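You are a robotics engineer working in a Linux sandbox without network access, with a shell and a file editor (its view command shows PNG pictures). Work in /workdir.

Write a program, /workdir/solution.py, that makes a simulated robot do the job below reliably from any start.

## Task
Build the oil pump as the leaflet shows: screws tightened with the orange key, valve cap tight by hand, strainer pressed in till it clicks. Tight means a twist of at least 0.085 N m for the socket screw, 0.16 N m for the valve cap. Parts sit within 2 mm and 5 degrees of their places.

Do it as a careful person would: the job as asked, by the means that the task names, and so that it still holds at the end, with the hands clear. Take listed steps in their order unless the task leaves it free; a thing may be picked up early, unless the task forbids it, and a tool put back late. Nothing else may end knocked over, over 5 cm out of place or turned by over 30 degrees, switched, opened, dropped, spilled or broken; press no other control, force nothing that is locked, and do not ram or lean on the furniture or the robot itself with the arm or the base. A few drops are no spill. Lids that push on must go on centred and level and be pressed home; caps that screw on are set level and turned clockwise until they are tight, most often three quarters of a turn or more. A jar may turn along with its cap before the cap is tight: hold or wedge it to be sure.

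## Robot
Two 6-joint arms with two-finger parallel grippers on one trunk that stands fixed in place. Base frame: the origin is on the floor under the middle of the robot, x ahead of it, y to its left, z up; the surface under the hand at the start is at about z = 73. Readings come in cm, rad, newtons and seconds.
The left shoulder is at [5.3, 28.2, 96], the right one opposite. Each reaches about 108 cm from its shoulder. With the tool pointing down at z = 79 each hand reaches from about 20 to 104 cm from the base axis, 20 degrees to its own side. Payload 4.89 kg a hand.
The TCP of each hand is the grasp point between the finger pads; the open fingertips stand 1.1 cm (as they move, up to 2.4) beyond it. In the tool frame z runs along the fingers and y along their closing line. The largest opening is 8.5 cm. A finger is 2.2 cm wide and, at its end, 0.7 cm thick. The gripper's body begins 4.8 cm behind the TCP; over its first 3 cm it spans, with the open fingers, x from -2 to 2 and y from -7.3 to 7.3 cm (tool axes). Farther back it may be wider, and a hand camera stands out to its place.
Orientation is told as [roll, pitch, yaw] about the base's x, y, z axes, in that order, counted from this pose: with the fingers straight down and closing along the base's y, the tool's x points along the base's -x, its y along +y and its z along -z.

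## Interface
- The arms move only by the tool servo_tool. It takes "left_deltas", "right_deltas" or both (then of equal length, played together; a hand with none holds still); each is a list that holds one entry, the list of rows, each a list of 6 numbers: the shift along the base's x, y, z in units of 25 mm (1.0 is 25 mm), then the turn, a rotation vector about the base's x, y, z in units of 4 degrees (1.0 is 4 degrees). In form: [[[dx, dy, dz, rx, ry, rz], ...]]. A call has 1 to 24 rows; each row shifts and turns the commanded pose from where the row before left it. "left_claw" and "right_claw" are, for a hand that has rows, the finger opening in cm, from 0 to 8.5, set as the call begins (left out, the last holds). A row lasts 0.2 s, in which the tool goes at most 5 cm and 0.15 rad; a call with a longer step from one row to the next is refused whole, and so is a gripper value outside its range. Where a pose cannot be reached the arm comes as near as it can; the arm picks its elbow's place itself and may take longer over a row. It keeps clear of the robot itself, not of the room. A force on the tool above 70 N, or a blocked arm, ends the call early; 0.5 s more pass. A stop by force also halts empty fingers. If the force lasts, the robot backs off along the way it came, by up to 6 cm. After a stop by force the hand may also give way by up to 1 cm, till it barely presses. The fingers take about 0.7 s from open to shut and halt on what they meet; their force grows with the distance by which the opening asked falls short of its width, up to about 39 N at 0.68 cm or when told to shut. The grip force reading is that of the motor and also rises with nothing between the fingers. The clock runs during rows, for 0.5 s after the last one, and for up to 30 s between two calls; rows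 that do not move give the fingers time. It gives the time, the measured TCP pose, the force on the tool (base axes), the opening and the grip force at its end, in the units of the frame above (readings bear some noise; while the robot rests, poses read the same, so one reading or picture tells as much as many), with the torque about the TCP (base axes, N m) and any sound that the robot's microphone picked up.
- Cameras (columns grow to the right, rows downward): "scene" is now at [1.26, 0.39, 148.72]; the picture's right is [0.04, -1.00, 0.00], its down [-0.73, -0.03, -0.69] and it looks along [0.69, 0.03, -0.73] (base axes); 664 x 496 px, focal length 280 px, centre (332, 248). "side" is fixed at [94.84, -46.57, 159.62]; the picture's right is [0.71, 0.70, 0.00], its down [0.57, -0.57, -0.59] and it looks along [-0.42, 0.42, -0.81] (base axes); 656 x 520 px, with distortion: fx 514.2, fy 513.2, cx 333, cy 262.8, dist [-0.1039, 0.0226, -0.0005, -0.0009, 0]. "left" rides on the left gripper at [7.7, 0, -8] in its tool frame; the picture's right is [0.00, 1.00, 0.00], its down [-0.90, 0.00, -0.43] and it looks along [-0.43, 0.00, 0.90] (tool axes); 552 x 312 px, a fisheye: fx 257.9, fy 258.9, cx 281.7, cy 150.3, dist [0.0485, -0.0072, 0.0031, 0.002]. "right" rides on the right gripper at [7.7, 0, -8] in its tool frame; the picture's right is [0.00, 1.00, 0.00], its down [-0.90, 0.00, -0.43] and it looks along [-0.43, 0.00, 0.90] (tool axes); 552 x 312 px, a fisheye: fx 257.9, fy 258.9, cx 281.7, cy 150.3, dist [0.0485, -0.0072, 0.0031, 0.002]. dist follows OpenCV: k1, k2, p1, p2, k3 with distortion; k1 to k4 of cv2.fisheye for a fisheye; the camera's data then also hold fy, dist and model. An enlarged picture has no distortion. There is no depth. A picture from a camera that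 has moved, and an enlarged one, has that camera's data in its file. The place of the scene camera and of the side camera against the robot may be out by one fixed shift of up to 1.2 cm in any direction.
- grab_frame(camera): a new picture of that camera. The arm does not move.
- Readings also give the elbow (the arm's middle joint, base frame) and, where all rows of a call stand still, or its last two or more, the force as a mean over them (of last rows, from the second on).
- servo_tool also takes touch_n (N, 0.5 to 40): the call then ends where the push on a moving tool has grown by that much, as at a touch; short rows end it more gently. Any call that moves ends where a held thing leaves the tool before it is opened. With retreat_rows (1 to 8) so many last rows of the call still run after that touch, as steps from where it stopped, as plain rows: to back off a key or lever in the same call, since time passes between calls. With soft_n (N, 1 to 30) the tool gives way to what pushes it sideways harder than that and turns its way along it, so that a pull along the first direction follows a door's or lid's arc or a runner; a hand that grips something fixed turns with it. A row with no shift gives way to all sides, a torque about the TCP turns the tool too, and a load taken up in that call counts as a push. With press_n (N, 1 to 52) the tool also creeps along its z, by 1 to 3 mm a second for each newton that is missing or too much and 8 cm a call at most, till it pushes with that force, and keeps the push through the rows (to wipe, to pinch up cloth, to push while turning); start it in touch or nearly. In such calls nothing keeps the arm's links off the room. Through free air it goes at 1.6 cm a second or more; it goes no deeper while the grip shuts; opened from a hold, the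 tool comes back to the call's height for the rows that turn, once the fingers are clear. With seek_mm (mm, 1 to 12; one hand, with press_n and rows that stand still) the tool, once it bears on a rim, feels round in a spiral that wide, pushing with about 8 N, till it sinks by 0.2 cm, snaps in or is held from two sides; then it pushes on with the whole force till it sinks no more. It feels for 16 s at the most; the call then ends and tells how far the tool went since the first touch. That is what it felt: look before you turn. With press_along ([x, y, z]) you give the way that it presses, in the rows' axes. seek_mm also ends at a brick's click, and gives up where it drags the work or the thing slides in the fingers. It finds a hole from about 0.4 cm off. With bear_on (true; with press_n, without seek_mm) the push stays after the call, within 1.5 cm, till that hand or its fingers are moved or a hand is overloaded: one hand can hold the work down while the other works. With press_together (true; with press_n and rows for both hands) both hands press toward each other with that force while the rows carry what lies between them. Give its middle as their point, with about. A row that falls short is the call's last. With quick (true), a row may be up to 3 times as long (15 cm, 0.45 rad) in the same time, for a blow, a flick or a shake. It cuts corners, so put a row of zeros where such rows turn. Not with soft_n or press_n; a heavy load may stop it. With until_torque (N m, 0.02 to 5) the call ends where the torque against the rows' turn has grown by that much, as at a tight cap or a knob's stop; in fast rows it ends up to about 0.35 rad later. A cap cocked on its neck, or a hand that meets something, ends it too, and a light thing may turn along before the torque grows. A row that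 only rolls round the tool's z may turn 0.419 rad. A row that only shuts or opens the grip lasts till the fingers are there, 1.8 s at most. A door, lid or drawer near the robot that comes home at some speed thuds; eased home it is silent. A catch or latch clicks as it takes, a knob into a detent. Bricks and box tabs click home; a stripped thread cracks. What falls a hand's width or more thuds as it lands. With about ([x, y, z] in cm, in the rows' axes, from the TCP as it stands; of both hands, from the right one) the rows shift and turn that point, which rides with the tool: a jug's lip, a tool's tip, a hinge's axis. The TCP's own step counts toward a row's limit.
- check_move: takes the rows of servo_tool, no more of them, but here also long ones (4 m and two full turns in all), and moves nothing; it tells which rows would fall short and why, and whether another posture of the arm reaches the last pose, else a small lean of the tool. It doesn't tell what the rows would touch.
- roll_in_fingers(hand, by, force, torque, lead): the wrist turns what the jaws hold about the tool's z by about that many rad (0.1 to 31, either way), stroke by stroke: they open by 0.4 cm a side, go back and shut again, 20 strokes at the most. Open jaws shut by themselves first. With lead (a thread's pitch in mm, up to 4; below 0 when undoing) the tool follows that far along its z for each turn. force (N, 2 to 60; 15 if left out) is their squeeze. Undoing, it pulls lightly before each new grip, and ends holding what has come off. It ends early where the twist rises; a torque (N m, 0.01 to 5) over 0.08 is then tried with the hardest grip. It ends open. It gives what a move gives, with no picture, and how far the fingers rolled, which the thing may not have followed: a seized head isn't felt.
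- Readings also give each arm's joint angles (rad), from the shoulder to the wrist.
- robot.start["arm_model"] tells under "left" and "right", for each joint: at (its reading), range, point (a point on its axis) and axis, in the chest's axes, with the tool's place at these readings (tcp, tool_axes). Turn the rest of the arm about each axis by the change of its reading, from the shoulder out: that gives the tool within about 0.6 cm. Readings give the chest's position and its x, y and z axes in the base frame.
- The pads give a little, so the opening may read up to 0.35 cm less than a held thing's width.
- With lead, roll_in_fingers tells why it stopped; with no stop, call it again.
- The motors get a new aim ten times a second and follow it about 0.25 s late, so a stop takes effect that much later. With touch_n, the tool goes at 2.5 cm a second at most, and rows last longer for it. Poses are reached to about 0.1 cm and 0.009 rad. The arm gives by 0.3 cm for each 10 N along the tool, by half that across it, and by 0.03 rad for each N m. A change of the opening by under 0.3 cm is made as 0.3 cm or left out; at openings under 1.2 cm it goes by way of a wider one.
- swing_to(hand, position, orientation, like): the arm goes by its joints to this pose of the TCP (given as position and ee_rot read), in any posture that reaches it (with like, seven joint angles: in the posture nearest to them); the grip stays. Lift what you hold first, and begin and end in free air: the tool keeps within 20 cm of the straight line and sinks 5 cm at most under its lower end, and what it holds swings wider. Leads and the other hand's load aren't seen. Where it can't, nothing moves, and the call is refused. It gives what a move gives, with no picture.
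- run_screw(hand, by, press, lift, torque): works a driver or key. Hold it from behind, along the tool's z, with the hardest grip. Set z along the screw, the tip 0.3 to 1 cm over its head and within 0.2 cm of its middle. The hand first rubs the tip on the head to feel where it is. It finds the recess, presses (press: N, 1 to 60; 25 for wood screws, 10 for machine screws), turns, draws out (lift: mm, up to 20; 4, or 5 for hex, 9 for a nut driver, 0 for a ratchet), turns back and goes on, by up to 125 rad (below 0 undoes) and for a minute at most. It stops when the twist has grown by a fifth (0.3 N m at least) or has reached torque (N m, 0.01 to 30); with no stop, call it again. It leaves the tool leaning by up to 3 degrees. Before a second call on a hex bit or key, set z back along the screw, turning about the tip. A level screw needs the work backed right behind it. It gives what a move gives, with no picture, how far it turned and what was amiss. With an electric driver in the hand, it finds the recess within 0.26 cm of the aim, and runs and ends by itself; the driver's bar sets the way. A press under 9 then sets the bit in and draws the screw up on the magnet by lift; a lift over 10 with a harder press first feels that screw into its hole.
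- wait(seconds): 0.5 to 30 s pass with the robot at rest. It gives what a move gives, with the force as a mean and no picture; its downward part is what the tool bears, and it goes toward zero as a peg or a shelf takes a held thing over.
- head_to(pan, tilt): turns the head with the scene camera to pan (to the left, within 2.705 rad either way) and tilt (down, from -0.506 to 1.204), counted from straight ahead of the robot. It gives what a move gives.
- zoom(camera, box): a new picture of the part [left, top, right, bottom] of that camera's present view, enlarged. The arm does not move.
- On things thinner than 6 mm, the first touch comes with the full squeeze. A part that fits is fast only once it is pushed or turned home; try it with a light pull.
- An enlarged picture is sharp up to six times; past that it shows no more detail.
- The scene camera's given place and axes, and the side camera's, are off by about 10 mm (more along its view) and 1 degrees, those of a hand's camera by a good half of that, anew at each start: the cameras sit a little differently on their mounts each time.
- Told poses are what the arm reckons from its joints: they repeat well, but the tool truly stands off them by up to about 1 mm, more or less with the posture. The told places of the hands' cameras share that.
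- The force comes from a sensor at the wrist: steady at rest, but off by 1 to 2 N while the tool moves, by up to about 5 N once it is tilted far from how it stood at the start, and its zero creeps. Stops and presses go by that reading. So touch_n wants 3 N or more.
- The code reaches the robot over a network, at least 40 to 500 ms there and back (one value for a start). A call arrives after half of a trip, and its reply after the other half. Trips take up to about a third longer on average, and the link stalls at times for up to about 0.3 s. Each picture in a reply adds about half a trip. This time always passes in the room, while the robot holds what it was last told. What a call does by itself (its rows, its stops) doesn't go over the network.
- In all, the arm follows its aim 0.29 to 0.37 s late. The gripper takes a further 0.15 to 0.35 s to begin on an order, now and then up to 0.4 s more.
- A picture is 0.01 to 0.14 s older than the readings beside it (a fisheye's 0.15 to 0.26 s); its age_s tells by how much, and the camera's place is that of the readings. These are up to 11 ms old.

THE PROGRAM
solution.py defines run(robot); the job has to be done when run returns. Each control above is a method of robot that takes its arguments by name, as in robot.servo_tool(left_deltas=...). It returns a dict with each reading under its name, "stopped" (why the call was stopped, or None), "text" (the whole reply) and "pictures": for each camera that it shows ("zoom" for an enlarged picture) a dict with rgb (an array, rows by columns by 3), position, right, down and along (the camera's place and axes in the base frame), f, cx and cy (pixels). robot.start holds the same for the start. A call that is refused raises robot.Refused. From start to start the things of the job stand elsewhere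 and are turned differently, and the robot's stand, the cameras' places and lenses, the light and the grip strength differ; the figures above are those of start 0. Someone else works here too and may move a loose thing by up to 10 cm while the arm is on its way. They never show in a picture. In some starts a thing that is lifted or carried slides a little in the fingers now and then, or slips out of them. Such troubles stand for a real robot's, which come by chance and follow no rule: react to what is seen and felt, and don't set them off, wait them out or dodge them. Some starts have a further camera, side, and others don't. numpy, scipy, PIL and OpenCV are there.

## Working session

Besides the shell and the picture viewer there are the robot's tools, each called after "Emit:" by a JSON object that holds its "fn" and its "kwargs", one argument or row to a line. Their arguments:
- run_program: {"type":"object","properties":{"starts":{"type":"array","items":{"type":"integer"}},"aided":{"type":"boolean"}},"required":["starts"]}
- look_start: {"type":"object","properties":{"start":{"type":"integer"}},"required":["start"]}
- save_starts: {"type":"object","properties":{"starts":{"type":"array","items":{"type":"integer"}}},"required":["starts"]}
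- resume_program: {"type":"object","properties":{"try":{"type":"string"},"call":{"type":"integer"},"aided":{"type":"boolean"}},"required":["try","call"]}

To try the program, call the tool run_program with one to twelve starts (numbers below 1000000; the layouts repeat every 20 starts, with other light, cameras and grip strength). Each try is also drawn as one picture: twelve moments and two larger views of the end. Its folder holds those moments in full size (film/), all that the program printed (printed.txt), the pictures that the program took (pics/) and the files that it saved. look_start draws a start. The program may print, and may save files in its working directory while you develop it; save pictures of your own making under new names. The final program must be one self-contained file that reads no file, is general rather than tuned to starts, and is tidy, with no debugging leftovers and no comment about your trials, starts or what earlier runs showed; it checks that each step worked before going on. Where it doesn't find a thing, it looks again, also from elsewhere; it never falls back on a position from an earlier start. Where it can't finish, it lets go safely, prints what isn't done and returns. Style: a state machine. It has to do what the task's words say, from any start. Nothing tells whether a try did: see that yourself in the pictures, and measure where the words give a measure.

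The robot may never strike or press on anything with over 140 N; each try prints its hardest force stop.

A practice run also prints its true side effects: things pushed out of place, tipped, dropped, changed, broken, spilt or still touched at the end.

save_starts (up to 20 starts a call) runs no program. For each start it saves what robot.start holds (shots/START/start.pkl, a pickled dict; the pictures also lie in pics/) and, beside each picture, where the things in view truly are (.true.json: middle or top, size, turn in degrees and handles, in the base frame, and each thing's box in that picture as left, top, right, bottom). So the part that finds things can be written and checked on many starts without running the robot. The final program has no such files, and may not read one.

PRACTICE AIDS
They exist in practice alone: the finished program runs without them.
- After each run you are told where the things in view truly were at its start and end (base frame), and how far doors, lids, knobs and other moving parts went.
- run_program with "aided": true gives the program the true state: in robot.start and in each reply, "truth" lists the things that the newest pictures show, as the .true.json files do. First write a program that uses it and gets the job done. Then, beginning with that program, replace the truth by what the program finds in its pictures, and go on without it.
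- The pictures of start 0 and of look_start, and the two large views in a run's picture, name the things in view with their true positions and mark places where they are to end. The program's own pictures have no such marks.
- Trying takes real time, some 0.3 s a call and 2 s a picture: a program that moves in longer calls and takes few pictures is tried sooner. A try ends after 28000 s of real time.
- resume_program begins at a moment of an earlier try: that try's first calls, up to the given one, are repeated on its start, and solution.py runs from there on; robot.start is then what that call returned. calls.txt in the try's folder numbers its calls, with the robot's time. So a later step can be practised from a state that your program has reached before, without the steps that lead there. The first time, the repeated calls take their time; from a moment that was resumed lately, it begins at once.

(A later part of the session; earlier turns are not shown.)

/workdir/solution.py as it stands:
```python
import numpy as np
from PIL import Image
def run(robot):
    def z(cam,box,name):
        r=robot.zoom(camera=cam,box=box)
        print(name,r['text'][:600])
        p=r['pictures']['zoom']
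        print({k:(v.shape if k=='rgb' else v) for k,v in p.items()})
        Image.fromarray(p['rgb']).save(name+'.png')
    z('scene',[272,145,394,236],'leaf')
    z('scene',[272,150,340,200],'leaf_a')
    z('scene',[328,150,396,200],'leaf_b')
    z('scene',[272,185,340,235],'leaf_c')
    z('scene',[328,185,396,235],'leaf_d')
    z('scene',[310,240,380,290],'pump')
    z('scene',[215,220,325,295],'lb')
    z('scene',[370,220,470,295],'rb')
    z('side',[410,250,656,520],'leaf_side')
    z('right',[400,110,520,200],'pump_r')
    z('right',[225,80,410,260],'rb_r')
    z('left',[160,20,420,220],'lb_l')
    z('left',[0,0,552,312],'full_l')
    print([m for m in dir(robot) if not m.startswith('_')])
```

View /workdir/runs/002_start0/leaf.png

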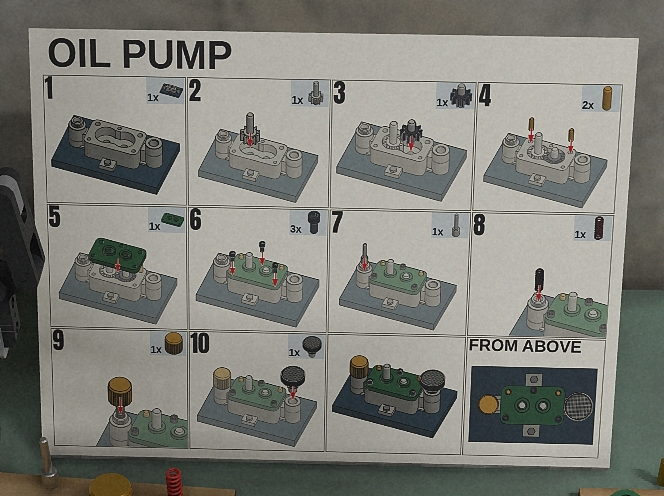

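View /workdir/runs/002_start0/pump_r.png

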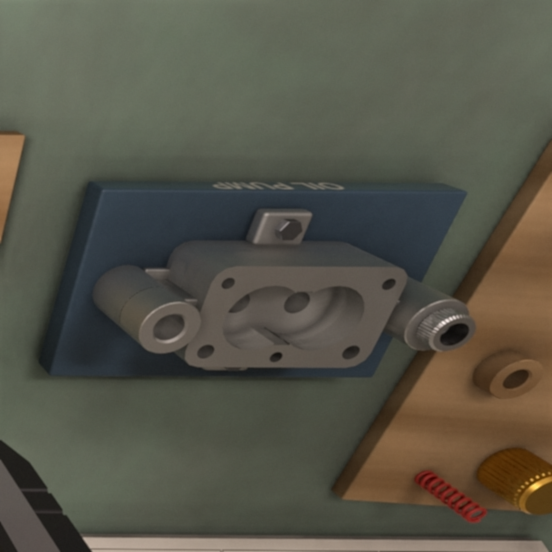

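View /workdir/runs/002_start0/rb_r.png

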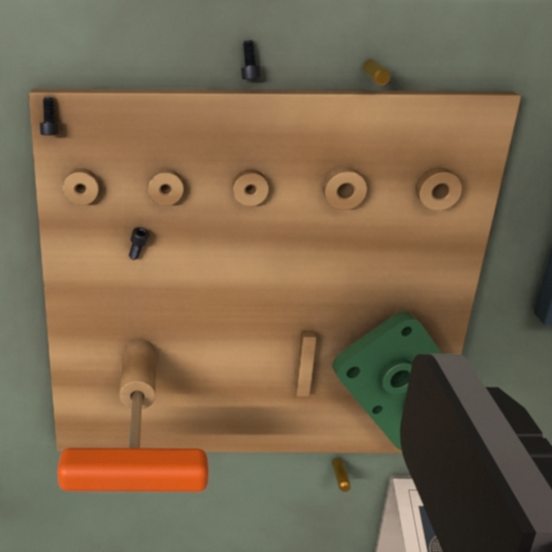

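View /workdir/runs/002_start0/lb_l.png

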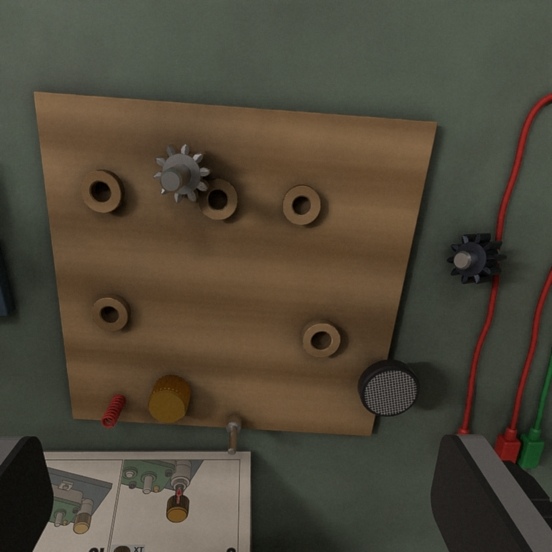

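View /workdir/runs/002_start0/film.png

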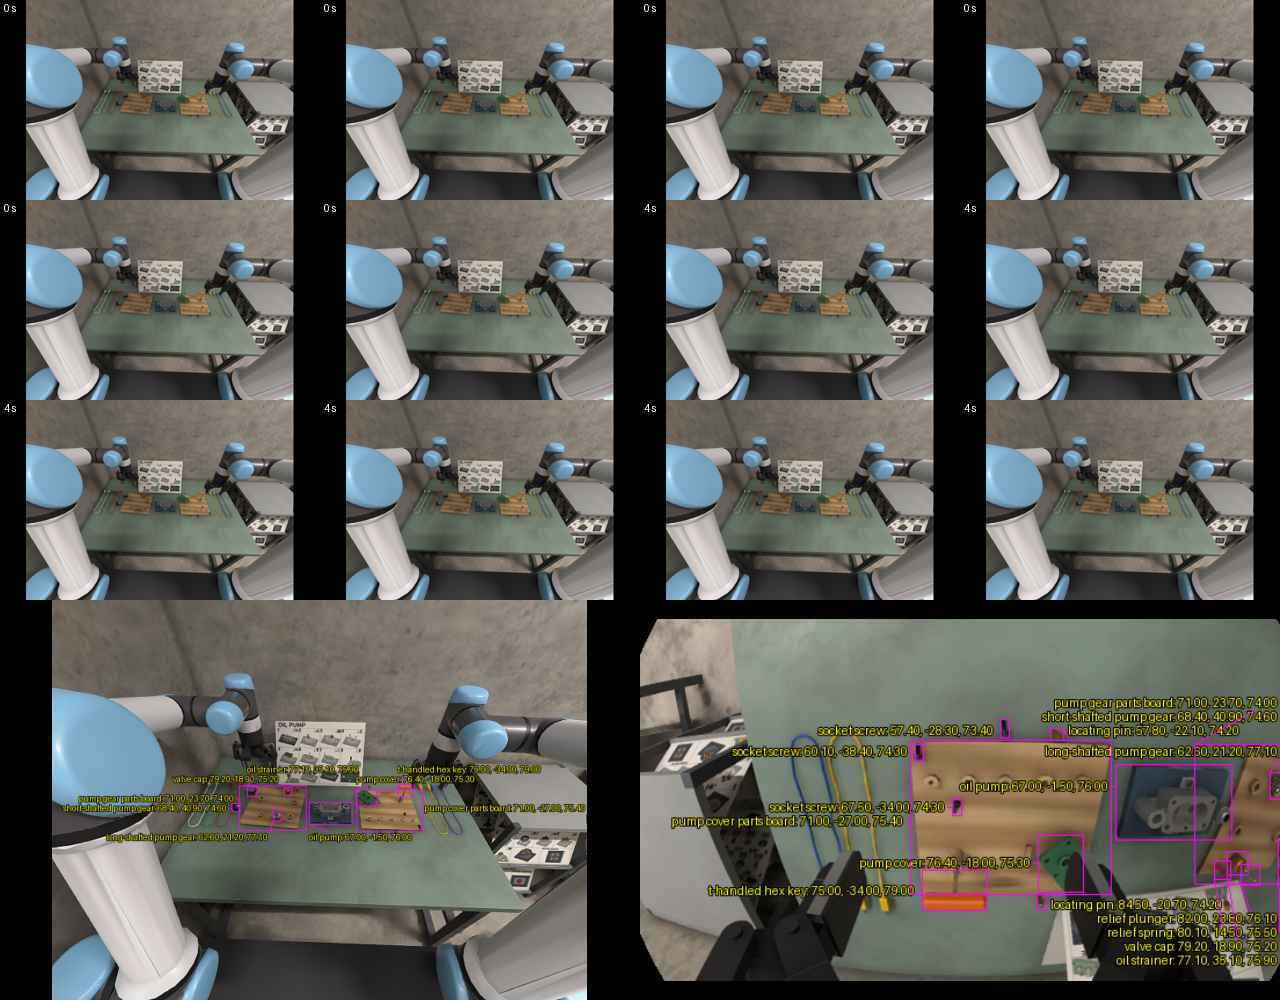

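View /workdir/runs/002_start0/leaf_a.png

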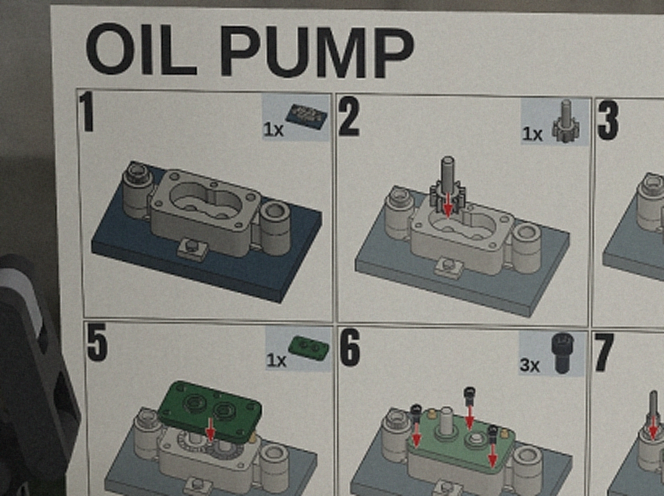

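View /workdir/runs/002_start0/leaf_b.png

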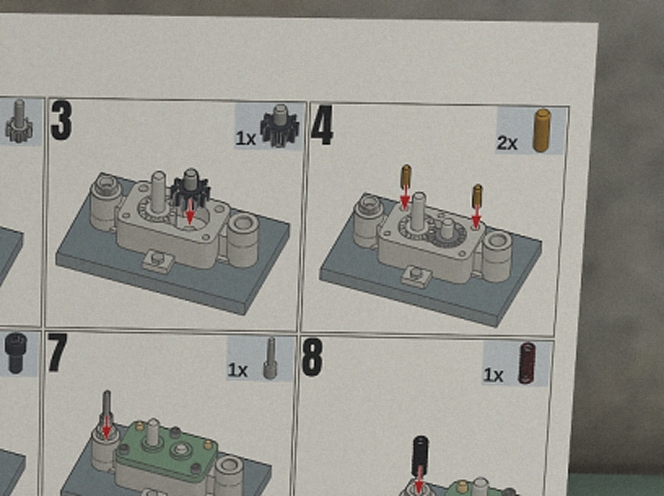

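View /workdir/runs/002_start0/leaf_d.png

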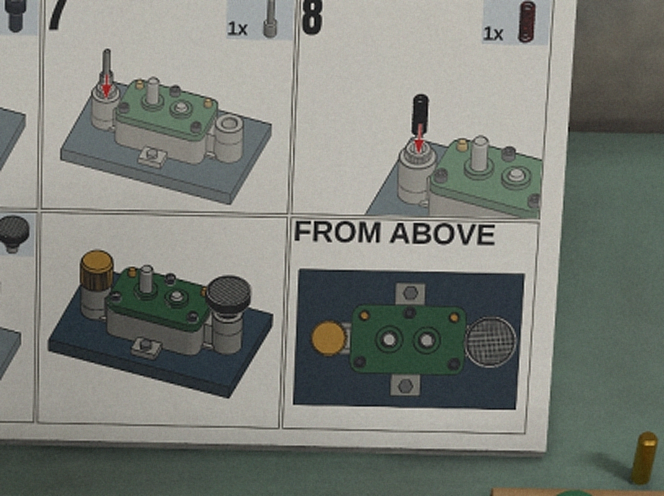

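View /workdir/runs/002_start0/leaf_side.png

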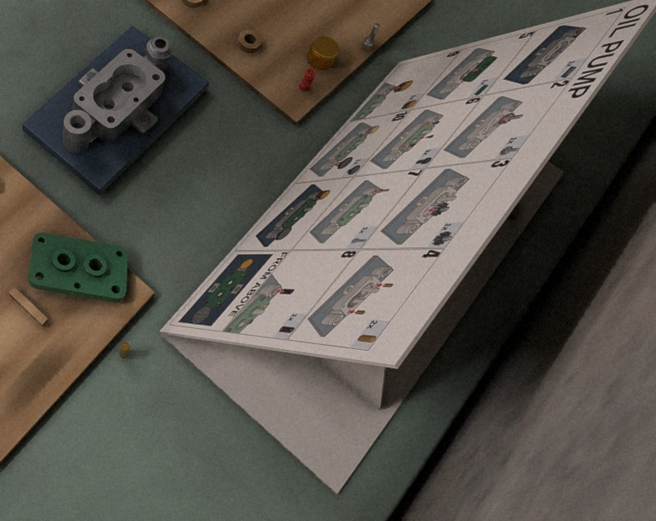

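```bash
cd /workdir; cat > mont.py <<'E'
import sys,cv2,numpy as np
def mont(files,out,cols,w=None,crop=None,label=True):
    ims=[]
    for f in files:
        im=cv2.imread(f) if isinstance(f,str) else f
        if crop: im=im[crop[1]:crop[3],crop[0]:crop[2]]
        if w: im=cv2.resize(im,(w,int(im.shape[0]*w/im.shape[1])),interpolation=cv2.INTER_AREA if w<im.shape[1] else cv2.INTER_CUBIC)
        im=im.copy()
        if label and isinstance(f,str): cv2.putText(im,f[-28:],(2,12),cv2.FONT_HERSHEY_SIMPLEX,0.38,(0,255,255),1)
        ims.append(im)
    h=max(i.shape[0] for i in ims); ww=max(i.shape[1] for i in ims)
    rows=(len(ims)+cols-1)//cols
    M=np.zeros((rows*h,cols*ww,3),np.uint8)
    for k,i in enumerate(ims):
        r,c=divmod(k,cols); M[r*h:r*h+i.shape[0],c*ww:c*ww+i.shape[1]]=i
    cv2.imwrite(out,M)
if __name__=='__main__':
    mont(sys.argv[4:],sys.argv[1],int(sys.argv[2]),int(sys.argv[3]) or None)
E
mkdir -p v; python3 mont.py v/scenes.png 5 320 $(for i in $(seq 0 19); do echo shots/$i/pics/000_scene.png; done); python3 mont.py v/lefts.png 4 400 $(for i in $(seq 0 19); do echo shots/$i/pics/000_left.png; done)
MUJOCO_GL=osmesa python3 -c "
import mujoco; print(mujoco.__version__)
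m=mujoco.MjModel.from_xml_string('<mujoco><worldbody><geom size=\"1\"/></worldbody></mujoco>'); r=mujoco.Renderer(m); print('ok')" 2>&1 | tail -3
python3 -c "
import pickle
for s in range(20):
    st=pickle.load(open(f'shots/{s}/start.pkl','rb'))
    print(s,[(c,p['rgb'].shape[:2],p['f'],p['cx'],p['cy'],p.get('model')) for c,p in st['pictures'].items() if c!='side'],st['pictures']['scene']['position'])
"
```

```text
    _error_checker = _ErrorChecker( _p, _p.GL.glGetError )
                                        ^^^^^^^^^^^^^^^^
AttributeError: 'NoneType' object has no attribute 'glGetError'
0 [('scene', (496, 664), 280.1, 332.0, 248.0, None), ('right', (312, 552), 257.9, 281.7, 150.3, 'fisheye'), ('left', (312, 552), 257.9, 281.7, 150.3, 'fisheye')] [  1.26   0.39 148.72]
1 [('scene', (496, 664), 265.5, 332.0, 248.0, None), ('right', (312, 552), 257.9, 281.7, 150.3, 'fisheye'), ('left', (312, 552), 257.9, 281.7, 150.3, 'fisheye')] [  0.98   0.88 148.37]
2 [('scene', (496, 664), 258.4, 332.0, 248.0, None), ('right', (312, 552), 257.9, 281.7, 150.3, 'fisheye'), ('left', (312, 552), 257.9, 281.7, 150.3, 'fisheye')] [ 9.3000e-01 -6.0000e-02  1.4826e+02]
3 [('scene', (496, 664), 333.1, 332.0, 248.0, None), ('right', (312, 552), 257.9, 281.7, 150.3, 'fisheye'), ('left', (312, 552), 257.9, 281.7, 150.3, 'fisheye')] [ 1.2100e+00 -1.3000e-01  1.4864e+02]
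4 [('scene', (496, 664), 323.4, 332.0, 248.0, None), ('right', (312, 552), 257.9, 281.7, 150.3, 'fisheye'), ('left', (312, 552), 257.9, 281.7, 150.3, 'fisheye')] [  1.13   1.94 148.8 ]
5 [('scene', (496, 664), 299.8, 332.0, 248.0, None), ('right', (312, 552), 257.9, 281.7, 150.3, 'fisheye'), ('left', (312, 552), 257.9, 281.7, 150.3, 'fisheye')] [  0.62   2.77 148.38]
6 [('scene', (496, 664), 274.2, 332.0, 248.0, None), ('right', (312, 552), 257.9, 281.7, 150.3, 'fisheye'), ('left', (312, 552), 257.9, 281.7, 150.3, 'fisheye')] [  1.03   0.16 148.39]
7 [('scene', (496, 664), 343.6, 332.0, 248.0, None), ('right', (312, 552), 257.9, 281.7, 150.3, 'fisheye'), ('left', (312, 552), 257.9, 281.7, 150.3, 'fisheye')] [  0.82  -0.24 148.1 ]
8 [('scene', (496, 664), 252.6, 332.0, 248.0, None), ('right', (312, 552), 257.9, 281.7, 150.3, 'fisheye'), ('left', (312, 552), 257.9, 281.7, 150.3, 'fisheye')] [  1.1   -0.34 148.49]
9 [('scene', (496, 664), 340.9, 332.0, 248.0, None), ('right', (312, 552), 257.9, 281.7, 150.3, 'fisheye'), ('left', (312, 552), 257.9, 281.7, 150.3, 'fisheye')] [  0.63   0.42 147.88]
10 [('scene', (496, 664), 307.4, 332.0, 248.0, None), ('right', (312, 552), 257.9, 281.7, 150.3, 'fisheye'), ('left', (312, 552), 257.9, 281.7, 150.3, 'fisheye')] [  0.78   1.05 148.12]
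11 [('scene', (496, 664), 275.0, 332.0, 248.0, None), ('right', (312, 552), 257.9, 281.7, 150.3, 'fisheye'), ('left', (312, 552), 257.9, 281.7, 150.3, 'fisheye')] [  1.35   0.41 148.86]
12 [('scene', (496, 664), 330.4, 332.0, 248.0, None), ('right', (312, 552), 257.9, 281.7, 150.3, 'fisheye'), ('left', (312, 552), 257.9, 281.7, 150.3, 'fisheye')] [  1.18   0.84 148.64]
13 [('scene', (496, 664), 305.4, 332.0, 248.0, None), ('right', (312, 552), 257.9, 281.7, 150.3, 'fisheye'), ('left', (312, 552), 257.9, 281.7, 150.3, 'fisheye')] [  0.58  -0.31 147.83]
14 [('scene', (496, 664), 250.4, 332.0, 248.0, None), ('right', (312, 552), 257.9, 281.7, 150.3, 'fisheye'), ('left', (312, 552), 257.9, 281.7, 150.3, 'fisheye')] [  0.97   1.01 148.37]
15 [('scene', (496, 664), 273.9, 332.0, 248.0, None), ('right', (312, 552), 257.9, 281.7, 150.3, 'fisheye'), ('left', (312, 552), 257.9, 281.7, 150.3, 'fisheye')] [  1.17   0.32 148.59]
16 [('scene', (496, 664), 335.8, 332.0, 248.0, None), ('right', (312, 552), 257.9, 281.7, 150.3, 'fisheye'), ('left', (312, 552), 257.9, 281.7, 150.3, 'fisheye')] [  0.38   2.62 148.03]
17 [('scene', (496, 664), 335.1, 332.0, 248.0, None), ('right', (312, 552), 257.9, 281.7, 150.3, 'fisheye'), ('left', (312, 552), 257.9, 281.7, 150.3, 'fisheye')] [  0.72   1.34 148.1 ]
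18 [('scene', (496, 664), 279.3, 332.0, 248.0, None), ('right', (312, 552), 257.9, 281.7, 150.3, 'fisheye'), ('left', (312, 552), 257.9, 281.7, 150.3, 'fisheye')] [  1.92   1.39 149.96]
19 [('scene', (496, 664), 283.3, 332.0, 248.0, None), ('right', (312, 552), 257.9, 281.7, 150.3, 'fisheye'), ('left', (312, 552), 257.9, 281.7, 150.3, 'fisheye')] [  0.58  -0.47 147.83]
```

View /workdir/v/scenes.png

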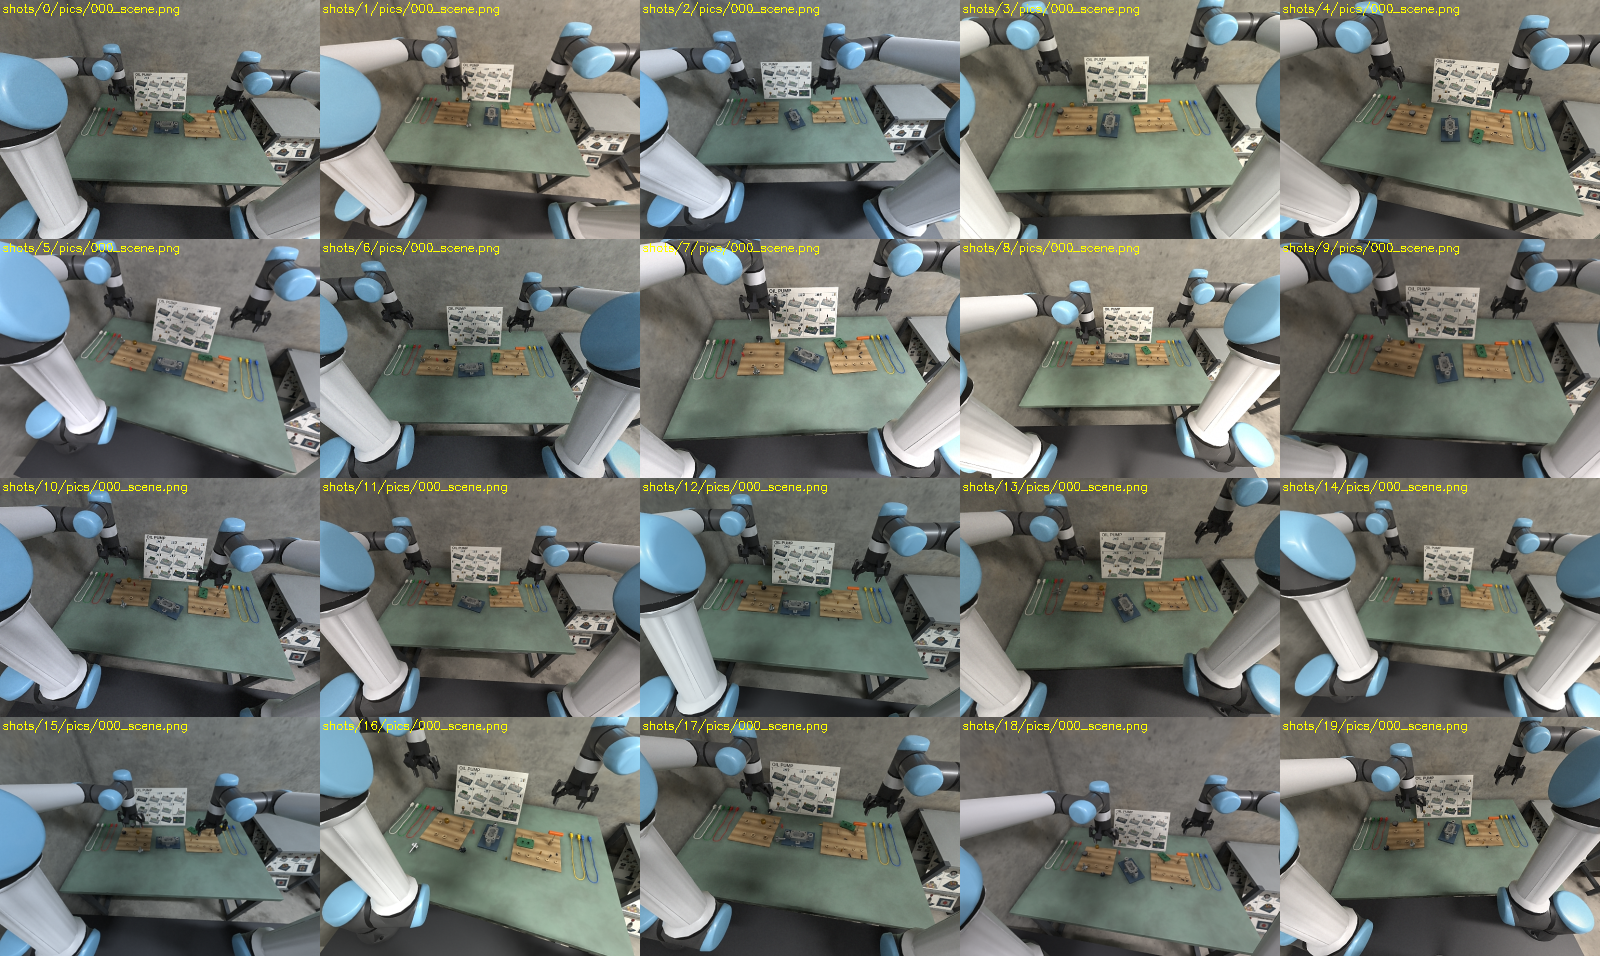

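View /workdir/v/lefts.png

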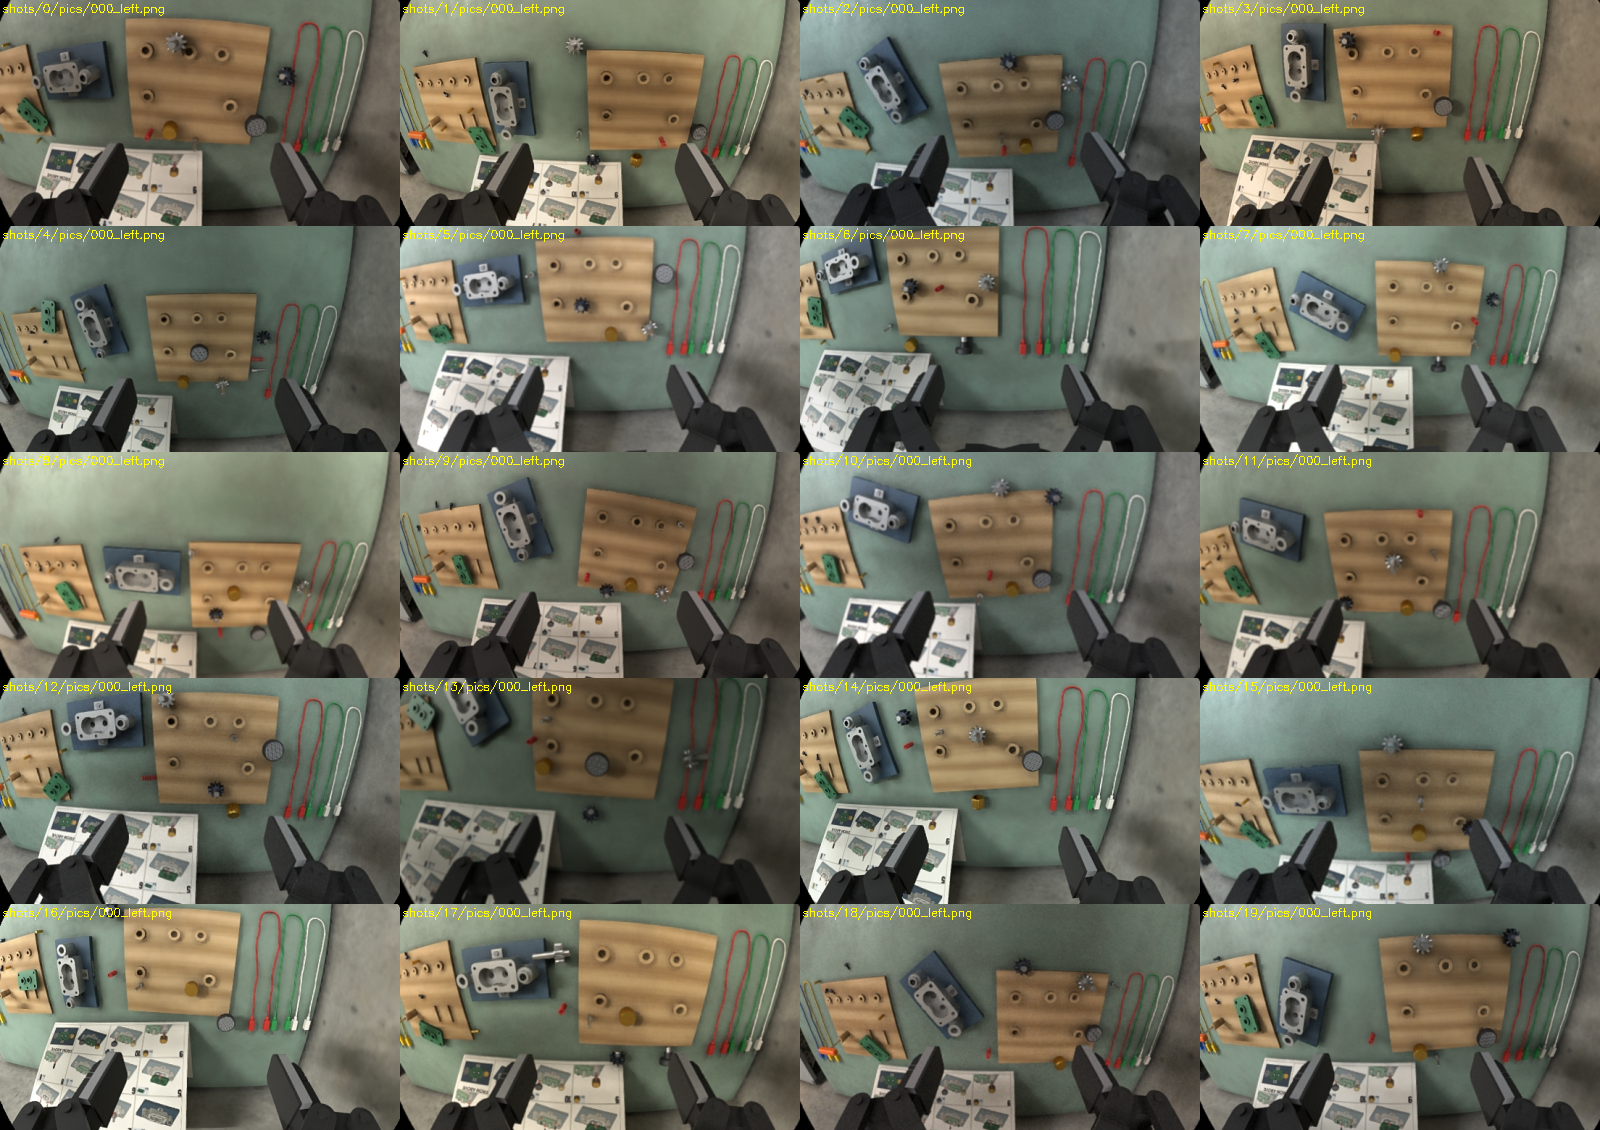

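```bash
mkdir -p /workdir/dev; cd /workdir/dev; cat > lib0.py <<'E'
import numpy as np, cv2, pickle, time
from scipy.spatial.transform import Rotation as Rot
R0 = np.diag([-1., 1., -1.])
def rv(v): return Rot.from_rotvec(np.asarray(v,float)).as_matrix()
def Rz(a): return rv([0,0,a])
def down(yaw=0., pitch=0.):
    "pitch>0: camera side up"
    return Rz(yaw) @ rv([0,pitch,0]) @ R0
CAM_P=np.array([7.7,0,-8.]); 
_a=np.array([-0.43,0,0.903]); _a/=np.linalg.norm(_a)
CAM_R=np.array([[0,1,0],np.cross(_a,[0,1,0]),_a]).T
class Arm:
    def __init__(s,io,side): s.io,s.side=io,side
    @property
    def p(s): return np.array(s.io.last[s.side+'_position'])
    @property
    def R(s): return Rot.from_euler('xyz',s.io.last[s.side+'_ee_rot']).as_matrix()@R0
    @property
    def width(s): return s.io.last[s.side+'_width']
    @property
    def force(s): return np.array(s.io.last[s.side+'_wrist_force'])
    def rows(s,rows,claw=None,**kw):
        a={s.side+'_deltas':[[[float(x) for x in np.r_[np.array(r[:3])/2.5,np.degrees(r[3:])/4]] for r in rows]]}
        if claw is not None: a[s.side+'_claw']=float(claw)
        return s.io.call('servo_tool',**a,**kw)
    def go(s,p,R=None,claw=None,step=4.0,turn=0.13,rest=0,**kw):
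        R=s.R if R is None else R
        d=np.asarray(p,float)-s.p; w=Rot.from_matrix(R@s.R.T).as_rotvec()
        n=int(max(1,np.ceil(np.linalg.norm(d)/step),np.ceil(np.linalg.norm(w)/turn)))
        rows=[np.r_[d,w]/n]*n+[np.zeros(6)]*rest
        while rows:
            r=s.rows(rows[:24],claw,**kw); rows=rows[24:]; claw=None
            if r['stopped']: break
        return r
    def grip(s,w,n=4): return s.rows([np.zeros(6)]*n,w)
    def pix(s,X):
        c=CAM_R.T@(s.R.T@(np.asarray(X)-s.p)-CAM_P)
        r=np.hypot(c[0],c[1]); t=np.arctan2(r,c[2]); td=t*(1+.0485*t**2-.0072*t**4+.0031*t**6+.002*t**8)
        return np.array([281.7+257.9*td*c[0]/max(r,1e-9),150.3+258.9*td*c[1]/max(r,1e-9)]),np.linalg.norm(c)
    def zoom(s,X,rad,tag=''):
        (u,v),d=s.pix(X); h=min(max(258*rad/d,46),155)
        u=np.clip(u,h,552-h); v=np.clip(v,h,312-h)
        r=s.io.call('zoom',camera=s.side,box=[int(u-h),int(v-h),int(u+h),int(v+h)])
        pic=r['pictures']['zoom']
        s.io.shots.append(dict(tag=tag,side=s.side,p=s.p,R=s.R,q=s.io.last[s.side+'_joint angles'],width=s.width,truth=r.get('truth'),**pic))
        return pic
    def look(s,X,dist,R,rad,tag='',off=0.0):
        "put the camera dist from X with X off rad above the optical axis"
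        d=R@CAM_R@np.array([0,-np.sin(off),np.cos(off)])
        s.go(np.asarray(X)-d*dist-R@CAM_P,R,rest=1)
        return s.zoom(X,rad,tag)
class IO:
    def __init__(s,robot):
        s.robot=robot; s.last=dict(robot.start); s.shots=[]; s.truth={}; s.verbose=False
        s.L=Arm(s,'left'); s.Rr=Arm(s,'right')
    def call(s,name,**kw):
        t=time.time()
        r=getattr(s.robot,name)(**kw)
        s.last.update(r)
        if r.get('stopped') or s.verbose: print(name,'%.2fs'%(time.time()-t),'stopped:',r.get('stopped'))
        return r
    def save(s,name='shots.pkl'):
        for k in s.shots:
            if 'rgb' in k: k['png']=cv2.imencode('.png',k.pop('rgb')[...,::-1])[1]
        pickle.dump(s.shots,open(name,'wb'))
def things(r,name): return [t for t in (r['truth']['things'] if isinstance(r['truth'],dict) else r['truth']) if name in t['name']]
E
cat > e1.py <<'E'
def run(robot):
    io=IO(robot); L,R=io.L,io.Rr; io.verbose=True
    st=robot.start
    print(type(st['truth']), str(st['truth'])[:300])
    P=np.array(things(st,'oil pump')[0]['centre']); P[2]=77.5
    r=R.go([50,-35,100]); print(list(r), list(r.get('pictures',{})), r['text'])
    L.go([55,20,98])
    for yaw in (0,-1.0,1.0,-2.0,2.0):
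        L.look(P,20,down(yaw),9,'pump',off=0.25)
        print(L.p,io.last['left_ee_rot'],io.last['left_joint angles'])
    for yaw in (0,):
        L.look(P,20,down(yaw,0.44),9,'pump')
        for dy in (-6,-3,0,3,6):
            L.zoom(P+[0,dy,0],2.5,'pumpz')
        L.look(P,20,down(yaw,-0.3),9,'pump')
    L.go([55,25,98],down())
    for name in ('long','short','plunger','spring','valve cap','strainer'):
        c=np.array(things(st,name)[0]['centre'])
        for yaw,pitch,off in ((0,0.2,0.2),(0,-0.35,0),(-1.2,-0.35,0)):
            L.look(c,21,down(yaw,pitch),3.7,name,off)
    L.go([55,30,98],down())
    for w in (8.5,6,4,2,1,0):
        L.grip(w,5); print(w,L.width)
        L.zoom(L.p+[0,0,-1],6.5,'fingers')
    for name in ('pump cover','pin','screw','key'):
        t=things(st,name)[0]
        c=np.array(t['centre'])
        for yaw,pitch,off in ((0,0.2,0.2),(0,-0.3,0),(1.2,-0.3,0)):
            R.look(c,24 if name in('key','pump cover') else 21,down(yaw,pitch),6 if name in('key','pump cover') else 2,name,off)
    io.save()
E
cat lib0.py e1.py > ../solution.py
```

```text
(no output)
```

Emit:
{"fn": "run_program", "kwargs": {
  "starts": [0,17],
  "aided": true
}}

```text
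start 0: the program ran to its end; ended at 126 s after 96 calls; force stops 0; side effects: none; picture: runs/003_start0/film.png
truly, at the start (base frame, cm): oil pump middle [67.0, -1.5, 76.0], turned -90.0 degrees; long-shafted pump gear middle [62.6, 21.2, 77.1], turned 131.0 degrees; short-shafted pump gear middle [68.4, 40.9, 74.6], turned -164.0 degrees; locating pin middle [57.8, -22.1, 74.2], turned 164.0 degrees; locating pin middle [84.5, -20.7, 74.2], turned -145.0 degrees; pump cover middle [76.4, -18.0, 75.3], turned -143.0 degrees; relief plunger middle [82.0, 23.8, 76.1], turned 108.0 degrees; relief spring middle [80.1, 14.5, 75.5], turned 42.0 degrees; socket screw middle [57.4, -28.3, 73.4], turned -118.0 degrees; socket screw middle [67.5, -34.0, 74.3], turned 39.0 degrees; socket screw middle [60.1, -38.4, 74.3], turned 126.0 degrees; valve cap middle [79.2, 18.9, 75.2], turned -146.0 degrees; oil strainer middle [77.1, 35.1, 75.9], turned 12.0 degrees; t-handled hex key middle [75.0, -34.0, 79.0], turned -90.0 degrees; pump gear parts board middle [71.0, 23.7, 74.0], turned -94.0 degrees; pump cover parts board middle [71.0, -27.0, 75.4], turned -90.0 degrees
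truly, at the end (base frame, cm): oil pump middle [67.0, -1.5, 76.0], turned -90.0 degrees; long-shafted pump gear middle [62.6, 21.2, 77.1], turned 131.0 degrees; short-shafted pump gear middle [68.4, 40.9, 74.6], turned -164.0 degrees; locating pin middle [57.8, -22.1, 74.2], turned 164.0 degrees; locating pin middle [84.5, -20.7, 74.2], turned -145.0 degrees; pump cover middle [76.4, -18.0, 75.3], turned -143.0 degrees; relief plunger middle [82.0, 23.8, 76.1], turned 108.0 degrees; relief spring middle [80.1, 14.5, 75.5], turned 42.0 degrees; socket screw middle [57.4, -28.3, 73.4], turned -118.0 degrees; socket screw middle [67.5, -34.0, 74.3], turned 39.0 degrees; socket screw middle [60.1, -38.4, 74.3], turned 126.0 degrees; valve cap middle [79.2, 18.9, 75.2], turned -146.0 degrees; oil strainer middle [77.1, 35.1, 75.9], turned 12.0 degrees; t-handled hex key middle [75.0, -34.0, 79.0], turned -90.0 degrees; yellow test lead middle [70.3, -48.0, 73.3]; pump cover parts board middle [71.0, -27.0, 75.4], turned -90.0 degrees
topped: None
zoom 0.90s stopped: None
zoom 0.87s stopped: None
zoom 0.88s stopped: None
zoom 0.86s stopped: None
servo_tool 0.64s stopped: None
zoom 0.89s stopped: None
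servo_tool 0.85s stopped: None
servo_tool 0.62s stopped: None
zoom 0.86s stopped: None
servo_tool 0.73s stopped: None
zoom 0.97s stopped: None
servo_tool 2.65s stopped: None
zoom 0.87s stopped: None
servo_tool 2.08s stopped: None
zoom 1.04s stopped: None
servo_tool 1.00s stopped: None
zoom 0.86s stopped: None
servo_tool 1.57s stopped: stopped in row 7 (left hand): the arm was blocked (forearm on something outside); the commanded pose is now the measured one
zoom 0.79s stopped: None
servo_tool 1.46s stopped: None
zoom 0.92s stopped: None
servo_tool 1.28s stopped: None
zoom 0.82s stopped: None
servo_tool 2.05s stopped: None
zoom 0.90s stopped: None
servo_tool 1.60s stopped: None
zoom 0.75s stopped: None
servo_tool 1.52s stopped: None
zoom 0.93s stopped: None
servo_tool 1.56s stopped: None
zoom 0.79s stopped: None
servo_tool 2.33s stopped: None
zoom 0.91s stopped: None
servo_tool 1.38s stopped: None
zoom 0.75s stopped: None
servo_tool 1.47s stopped: None
zoom 0.89s stopped: None
servo_tool 1.59s stopped: None
zoom 0.83s stopped: None
servo_tool 0.98s stopped: None
zoom 0.91s stopped: None
servo_tool 1.51s stopped: stopped in row 11 (left hand): the arm was blocked; the commanded pose is now the measured one
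zoom 0.90s stopped: None
servo_tool 1.48s stopped: None
servo_tool 1.04s stopped: None
8.5 8.53
zoom 0.76s stopped: None
servo_tool 1.27s stopped: None
6 6.03
zoom 0.77s stopped: None
servo_tool 1.21s stopped: None
4 4.05
zoom 0.88s stopped: None
servo_tool 1.10s stopped: None
2 2.04
zoom 0.77s stopped: None
servo_tool 1.28s stopped: None
1 1.04
zoom 0.80s stopped: None
servo_tool 1.43s stopped: None
0 0.0
zoom 0.81s stopped: None
servo_tool 2.36s stopped: None
zoom 0.92s stopped: None
servo_tool 1.19s stopped: None
zoom 0.81s stopped: None
servo_tool 1.84s stopped: None
zoom 0.92s stopped: None
servo_tool 1.97s stopped: None
zoom 0.73s stopped: None
servo_tool 1.17s stopped: None
zoom 0.73s stopped: None
servo_tool 2.03s stopped: None
zoom 0.92s stopped: None
servo_tool 1.78s stopped: None
zoom 0.69s stopped: None
servo_tool 1.14s stopped: None
zoom 0.74s stopped: None
servo_tool 1.79s stopped: None
zoom 0.97s stopped: None
servo_tool 1.75s stopped: None
zoom 0.74s stopped: None
servo_tool 1.34s stopped: None
zoom 0.77s stopped: None
servo_tool 1.87s stopped: None
zoom 0.95s stopped: None

start 17: the program ran to its end; ended at 134 s after 96 calls; force stops 0; side effects: none; picture: runs/003_start17/film.png
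truly, at the start (base frame, cm): oil pump middle [57.0, 8.5, 76.0], turned -90.0 degrees; long-shafted pump gear middle [54.3, 18.8, 75.0], turned -171.0 degrees; short-shafted pump gear middle [76.4, 30.3, 74.7], turned 87.0 degrees; locating pin middle [70.6, -3.3, 73.4], turned 7.0 degrees; locating pin middle [51.9, -15.7, 75.1], turned 149.0 degrees; pump cover middle [71.4, -19.8, 74.5], turned -109.0 degrees; relief plunger middle [66.4, 24.9, 76.1], turned -88.0 degrees; relief spring middle [64.5, 19.9, 74.6], turned 37.0 degrees; socket screw middle [60.5, -18.3, 74.3], turned -157.0 degrees; socket screw middle [49.8, -20.2, 74.3], turned -93.0 degrees; socket screw middle [49.8, -26.3, 74.3], turned 180.0 degrees; valve cap middle [65.9, 31.9, 75.2], turned 62.0 degrees; oil strainer middle [76.0, 41.8, 74.4], turned 61.0 degrees; t-handled hex key middle [65.0, -24.0, 79.0], turned -90.0 degrees; pump gear parts board middle [61.5, 35.4, 74.0], turned -93.0 degrees; pump cover parts board middle [61.0, -17.0, 75.4], turned -90.0 degrees
truly, at the end (base frame, cm): oil pump middle [57.0, 8.5, 76.0], turned -90.0 degrees; long-shafted pump gear middle [54.3, 18.8, 75.0], turned -171.0 degrees; short-shafted pump gear middle [76.4, 30.3, 74.7], turned 87.0 degrees; locating pin middle [70.6, -3.3, 73.4], turned 7.0 degrees; locating pin middle [51.9, -15.7, 75.1], turned 150.0 degrees; pump cover middle [71.4, -19.8, 74.5], turned -109.0 degrees; relief plunger middle [66.4, 24.9, 76.1], turned -88.0 degrees; relief spring middle [64.5, 19.9, 74.6], turned 37.0 degrees; socket screw middle [60.5, -18.3, 74.3], turned -157.0 degrees; socket screw middle [49.8, -20.2, 74.3], turned -93.0 degrees; socket screw middle [49.8, -26.3, 74.3], turned 177.0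 degrees; valve cap middle [65.9, 31.9, 75.2], turned 62.0 degrees; oil strainer middle [76.0, 41.8, 74.4], turned 61.0 degrees; t-handled hex key middle [65.0, -24.0, 79.0], turned -94.0 degrees; yellow test lead middle [60.3, -38.0, 73.3]; pump cover parts board middle [61.0, -17.0, 75.4], turned -90.0 degrees
_tool 2.46s stopped: None
zoom 0.99s stopped: None
[55.45  9.25 89.16] [0.004, -0.004, 2.87] [0.356, 0.374, 0.0, 1.799, 2.168, 1.567, -3.058]
servo_tool 0.89s stopped: None
zoom 1.03s stopped: None
zoom 0.91s stopped: None
zoom 0.95s stopped: None
zoom 0.99s stopped: None
zoom 0.92s stopped: None
zoom 0.88s stopped: None
servo_tool 0.94s stopped: None
zoom 0.97s stopped: None
servo_tool 0.67s stopped: None
servo_tool 1.01s stopped: None
zoom 1.07s stopped: None
servo_tool 0.71s stopped: None
zoom 0.92s stopped: None
servo_tool 2.52s stopped: None
zoom 1.05s stopped: None
servo_tool 1.86s stopped: None
zoom 0.85s stopped: None
servo_tool 1.18s stopped: None
zoom 1.07s stopped: None
servo_tool 1.67s stopped: None
zoom 0.89s stopped: None
servo_tool 1.84s stopped: None
zoom 0.95s stopped: None
servo_tool 1.27s stopped: None
zoom 0.79s stopped: None
servo_tool 1.61s stopped: None
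zoom 0.91s stopped: None
servo_tool 1.67s stopped: None
zoom 0.76s stopped: None
servo_tool 1.14s stopped: None
zoom 1.00s stopped: None
servo_tool 1.54s stopped: None
zoom 0.81s stopped: None
servo_tool 2.35s stopped: None
zoom 0.89s stopped: None
servo_tool 1.16s stopped: None
zoom 0.85s stopped: None
servo_tool 1.85s stopped: None
zoom 1.01s stopped: None
servo_tool 1.86s stopped: None
zoom 1.02s stopped: None
servo_tool 1.03s stopped: None
zoom 1.01s stopped: None
servo_tool 2.28s stopped: None
zoom 0.98s stopped: None
servo_tool 1.75s stopped: None
servo_tool 1.05s stopped: None
8.5 8.51
zoom 0.84s stopped: None
servo_tool 1.53s stopped: None
6 6.04
zoom 0.83s stopped: None
servo_tool 1.09s stopped: None
4 4.03
zoom 1.08s stopped: None
servo_tool 1.08s stopped: None
2 2.05
zoom 0.85s stopped: None
servo_tool 1.06s stopped: None
1 1.06
zoom 1.03s stopped: None
servo_tool 1.09s stopped: None
0 0.0
zoom 0.90s stopped: None
servo_tool 1.87s stopped: None
zoom 1.01s stopped: None
servo_tool 1.34s stopped: None
zoom 0.82s stopped: None
servo_tool 1.85s stopped: None
zoom 0.92s stopped: None
servo_tool 2.08s stopped: None
zoom 0.79s stopped: None
servo_tool 1.37s stopped: None
zoom 0.77s stopped: None
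servo_tool 1.77s stopped: None
zoom 1.02s stopped: None
servo_tool 1.95s stopped: None
zoom 0.77s stopped: None
servo_tool 1.14s stopped: None
zoom 0.82s stopped: None
servo_tool 2.16s stopped: None
zoom 1.01s stopped: None
servo_tool 2.32s stopped: None
zoom 0.85s stopped: None
servo_tool 1.33s stopped: None
zoom 0.85s stopped: None
servo_tool 2.44s stopped: None
zoom 1.03s stopped: None
```

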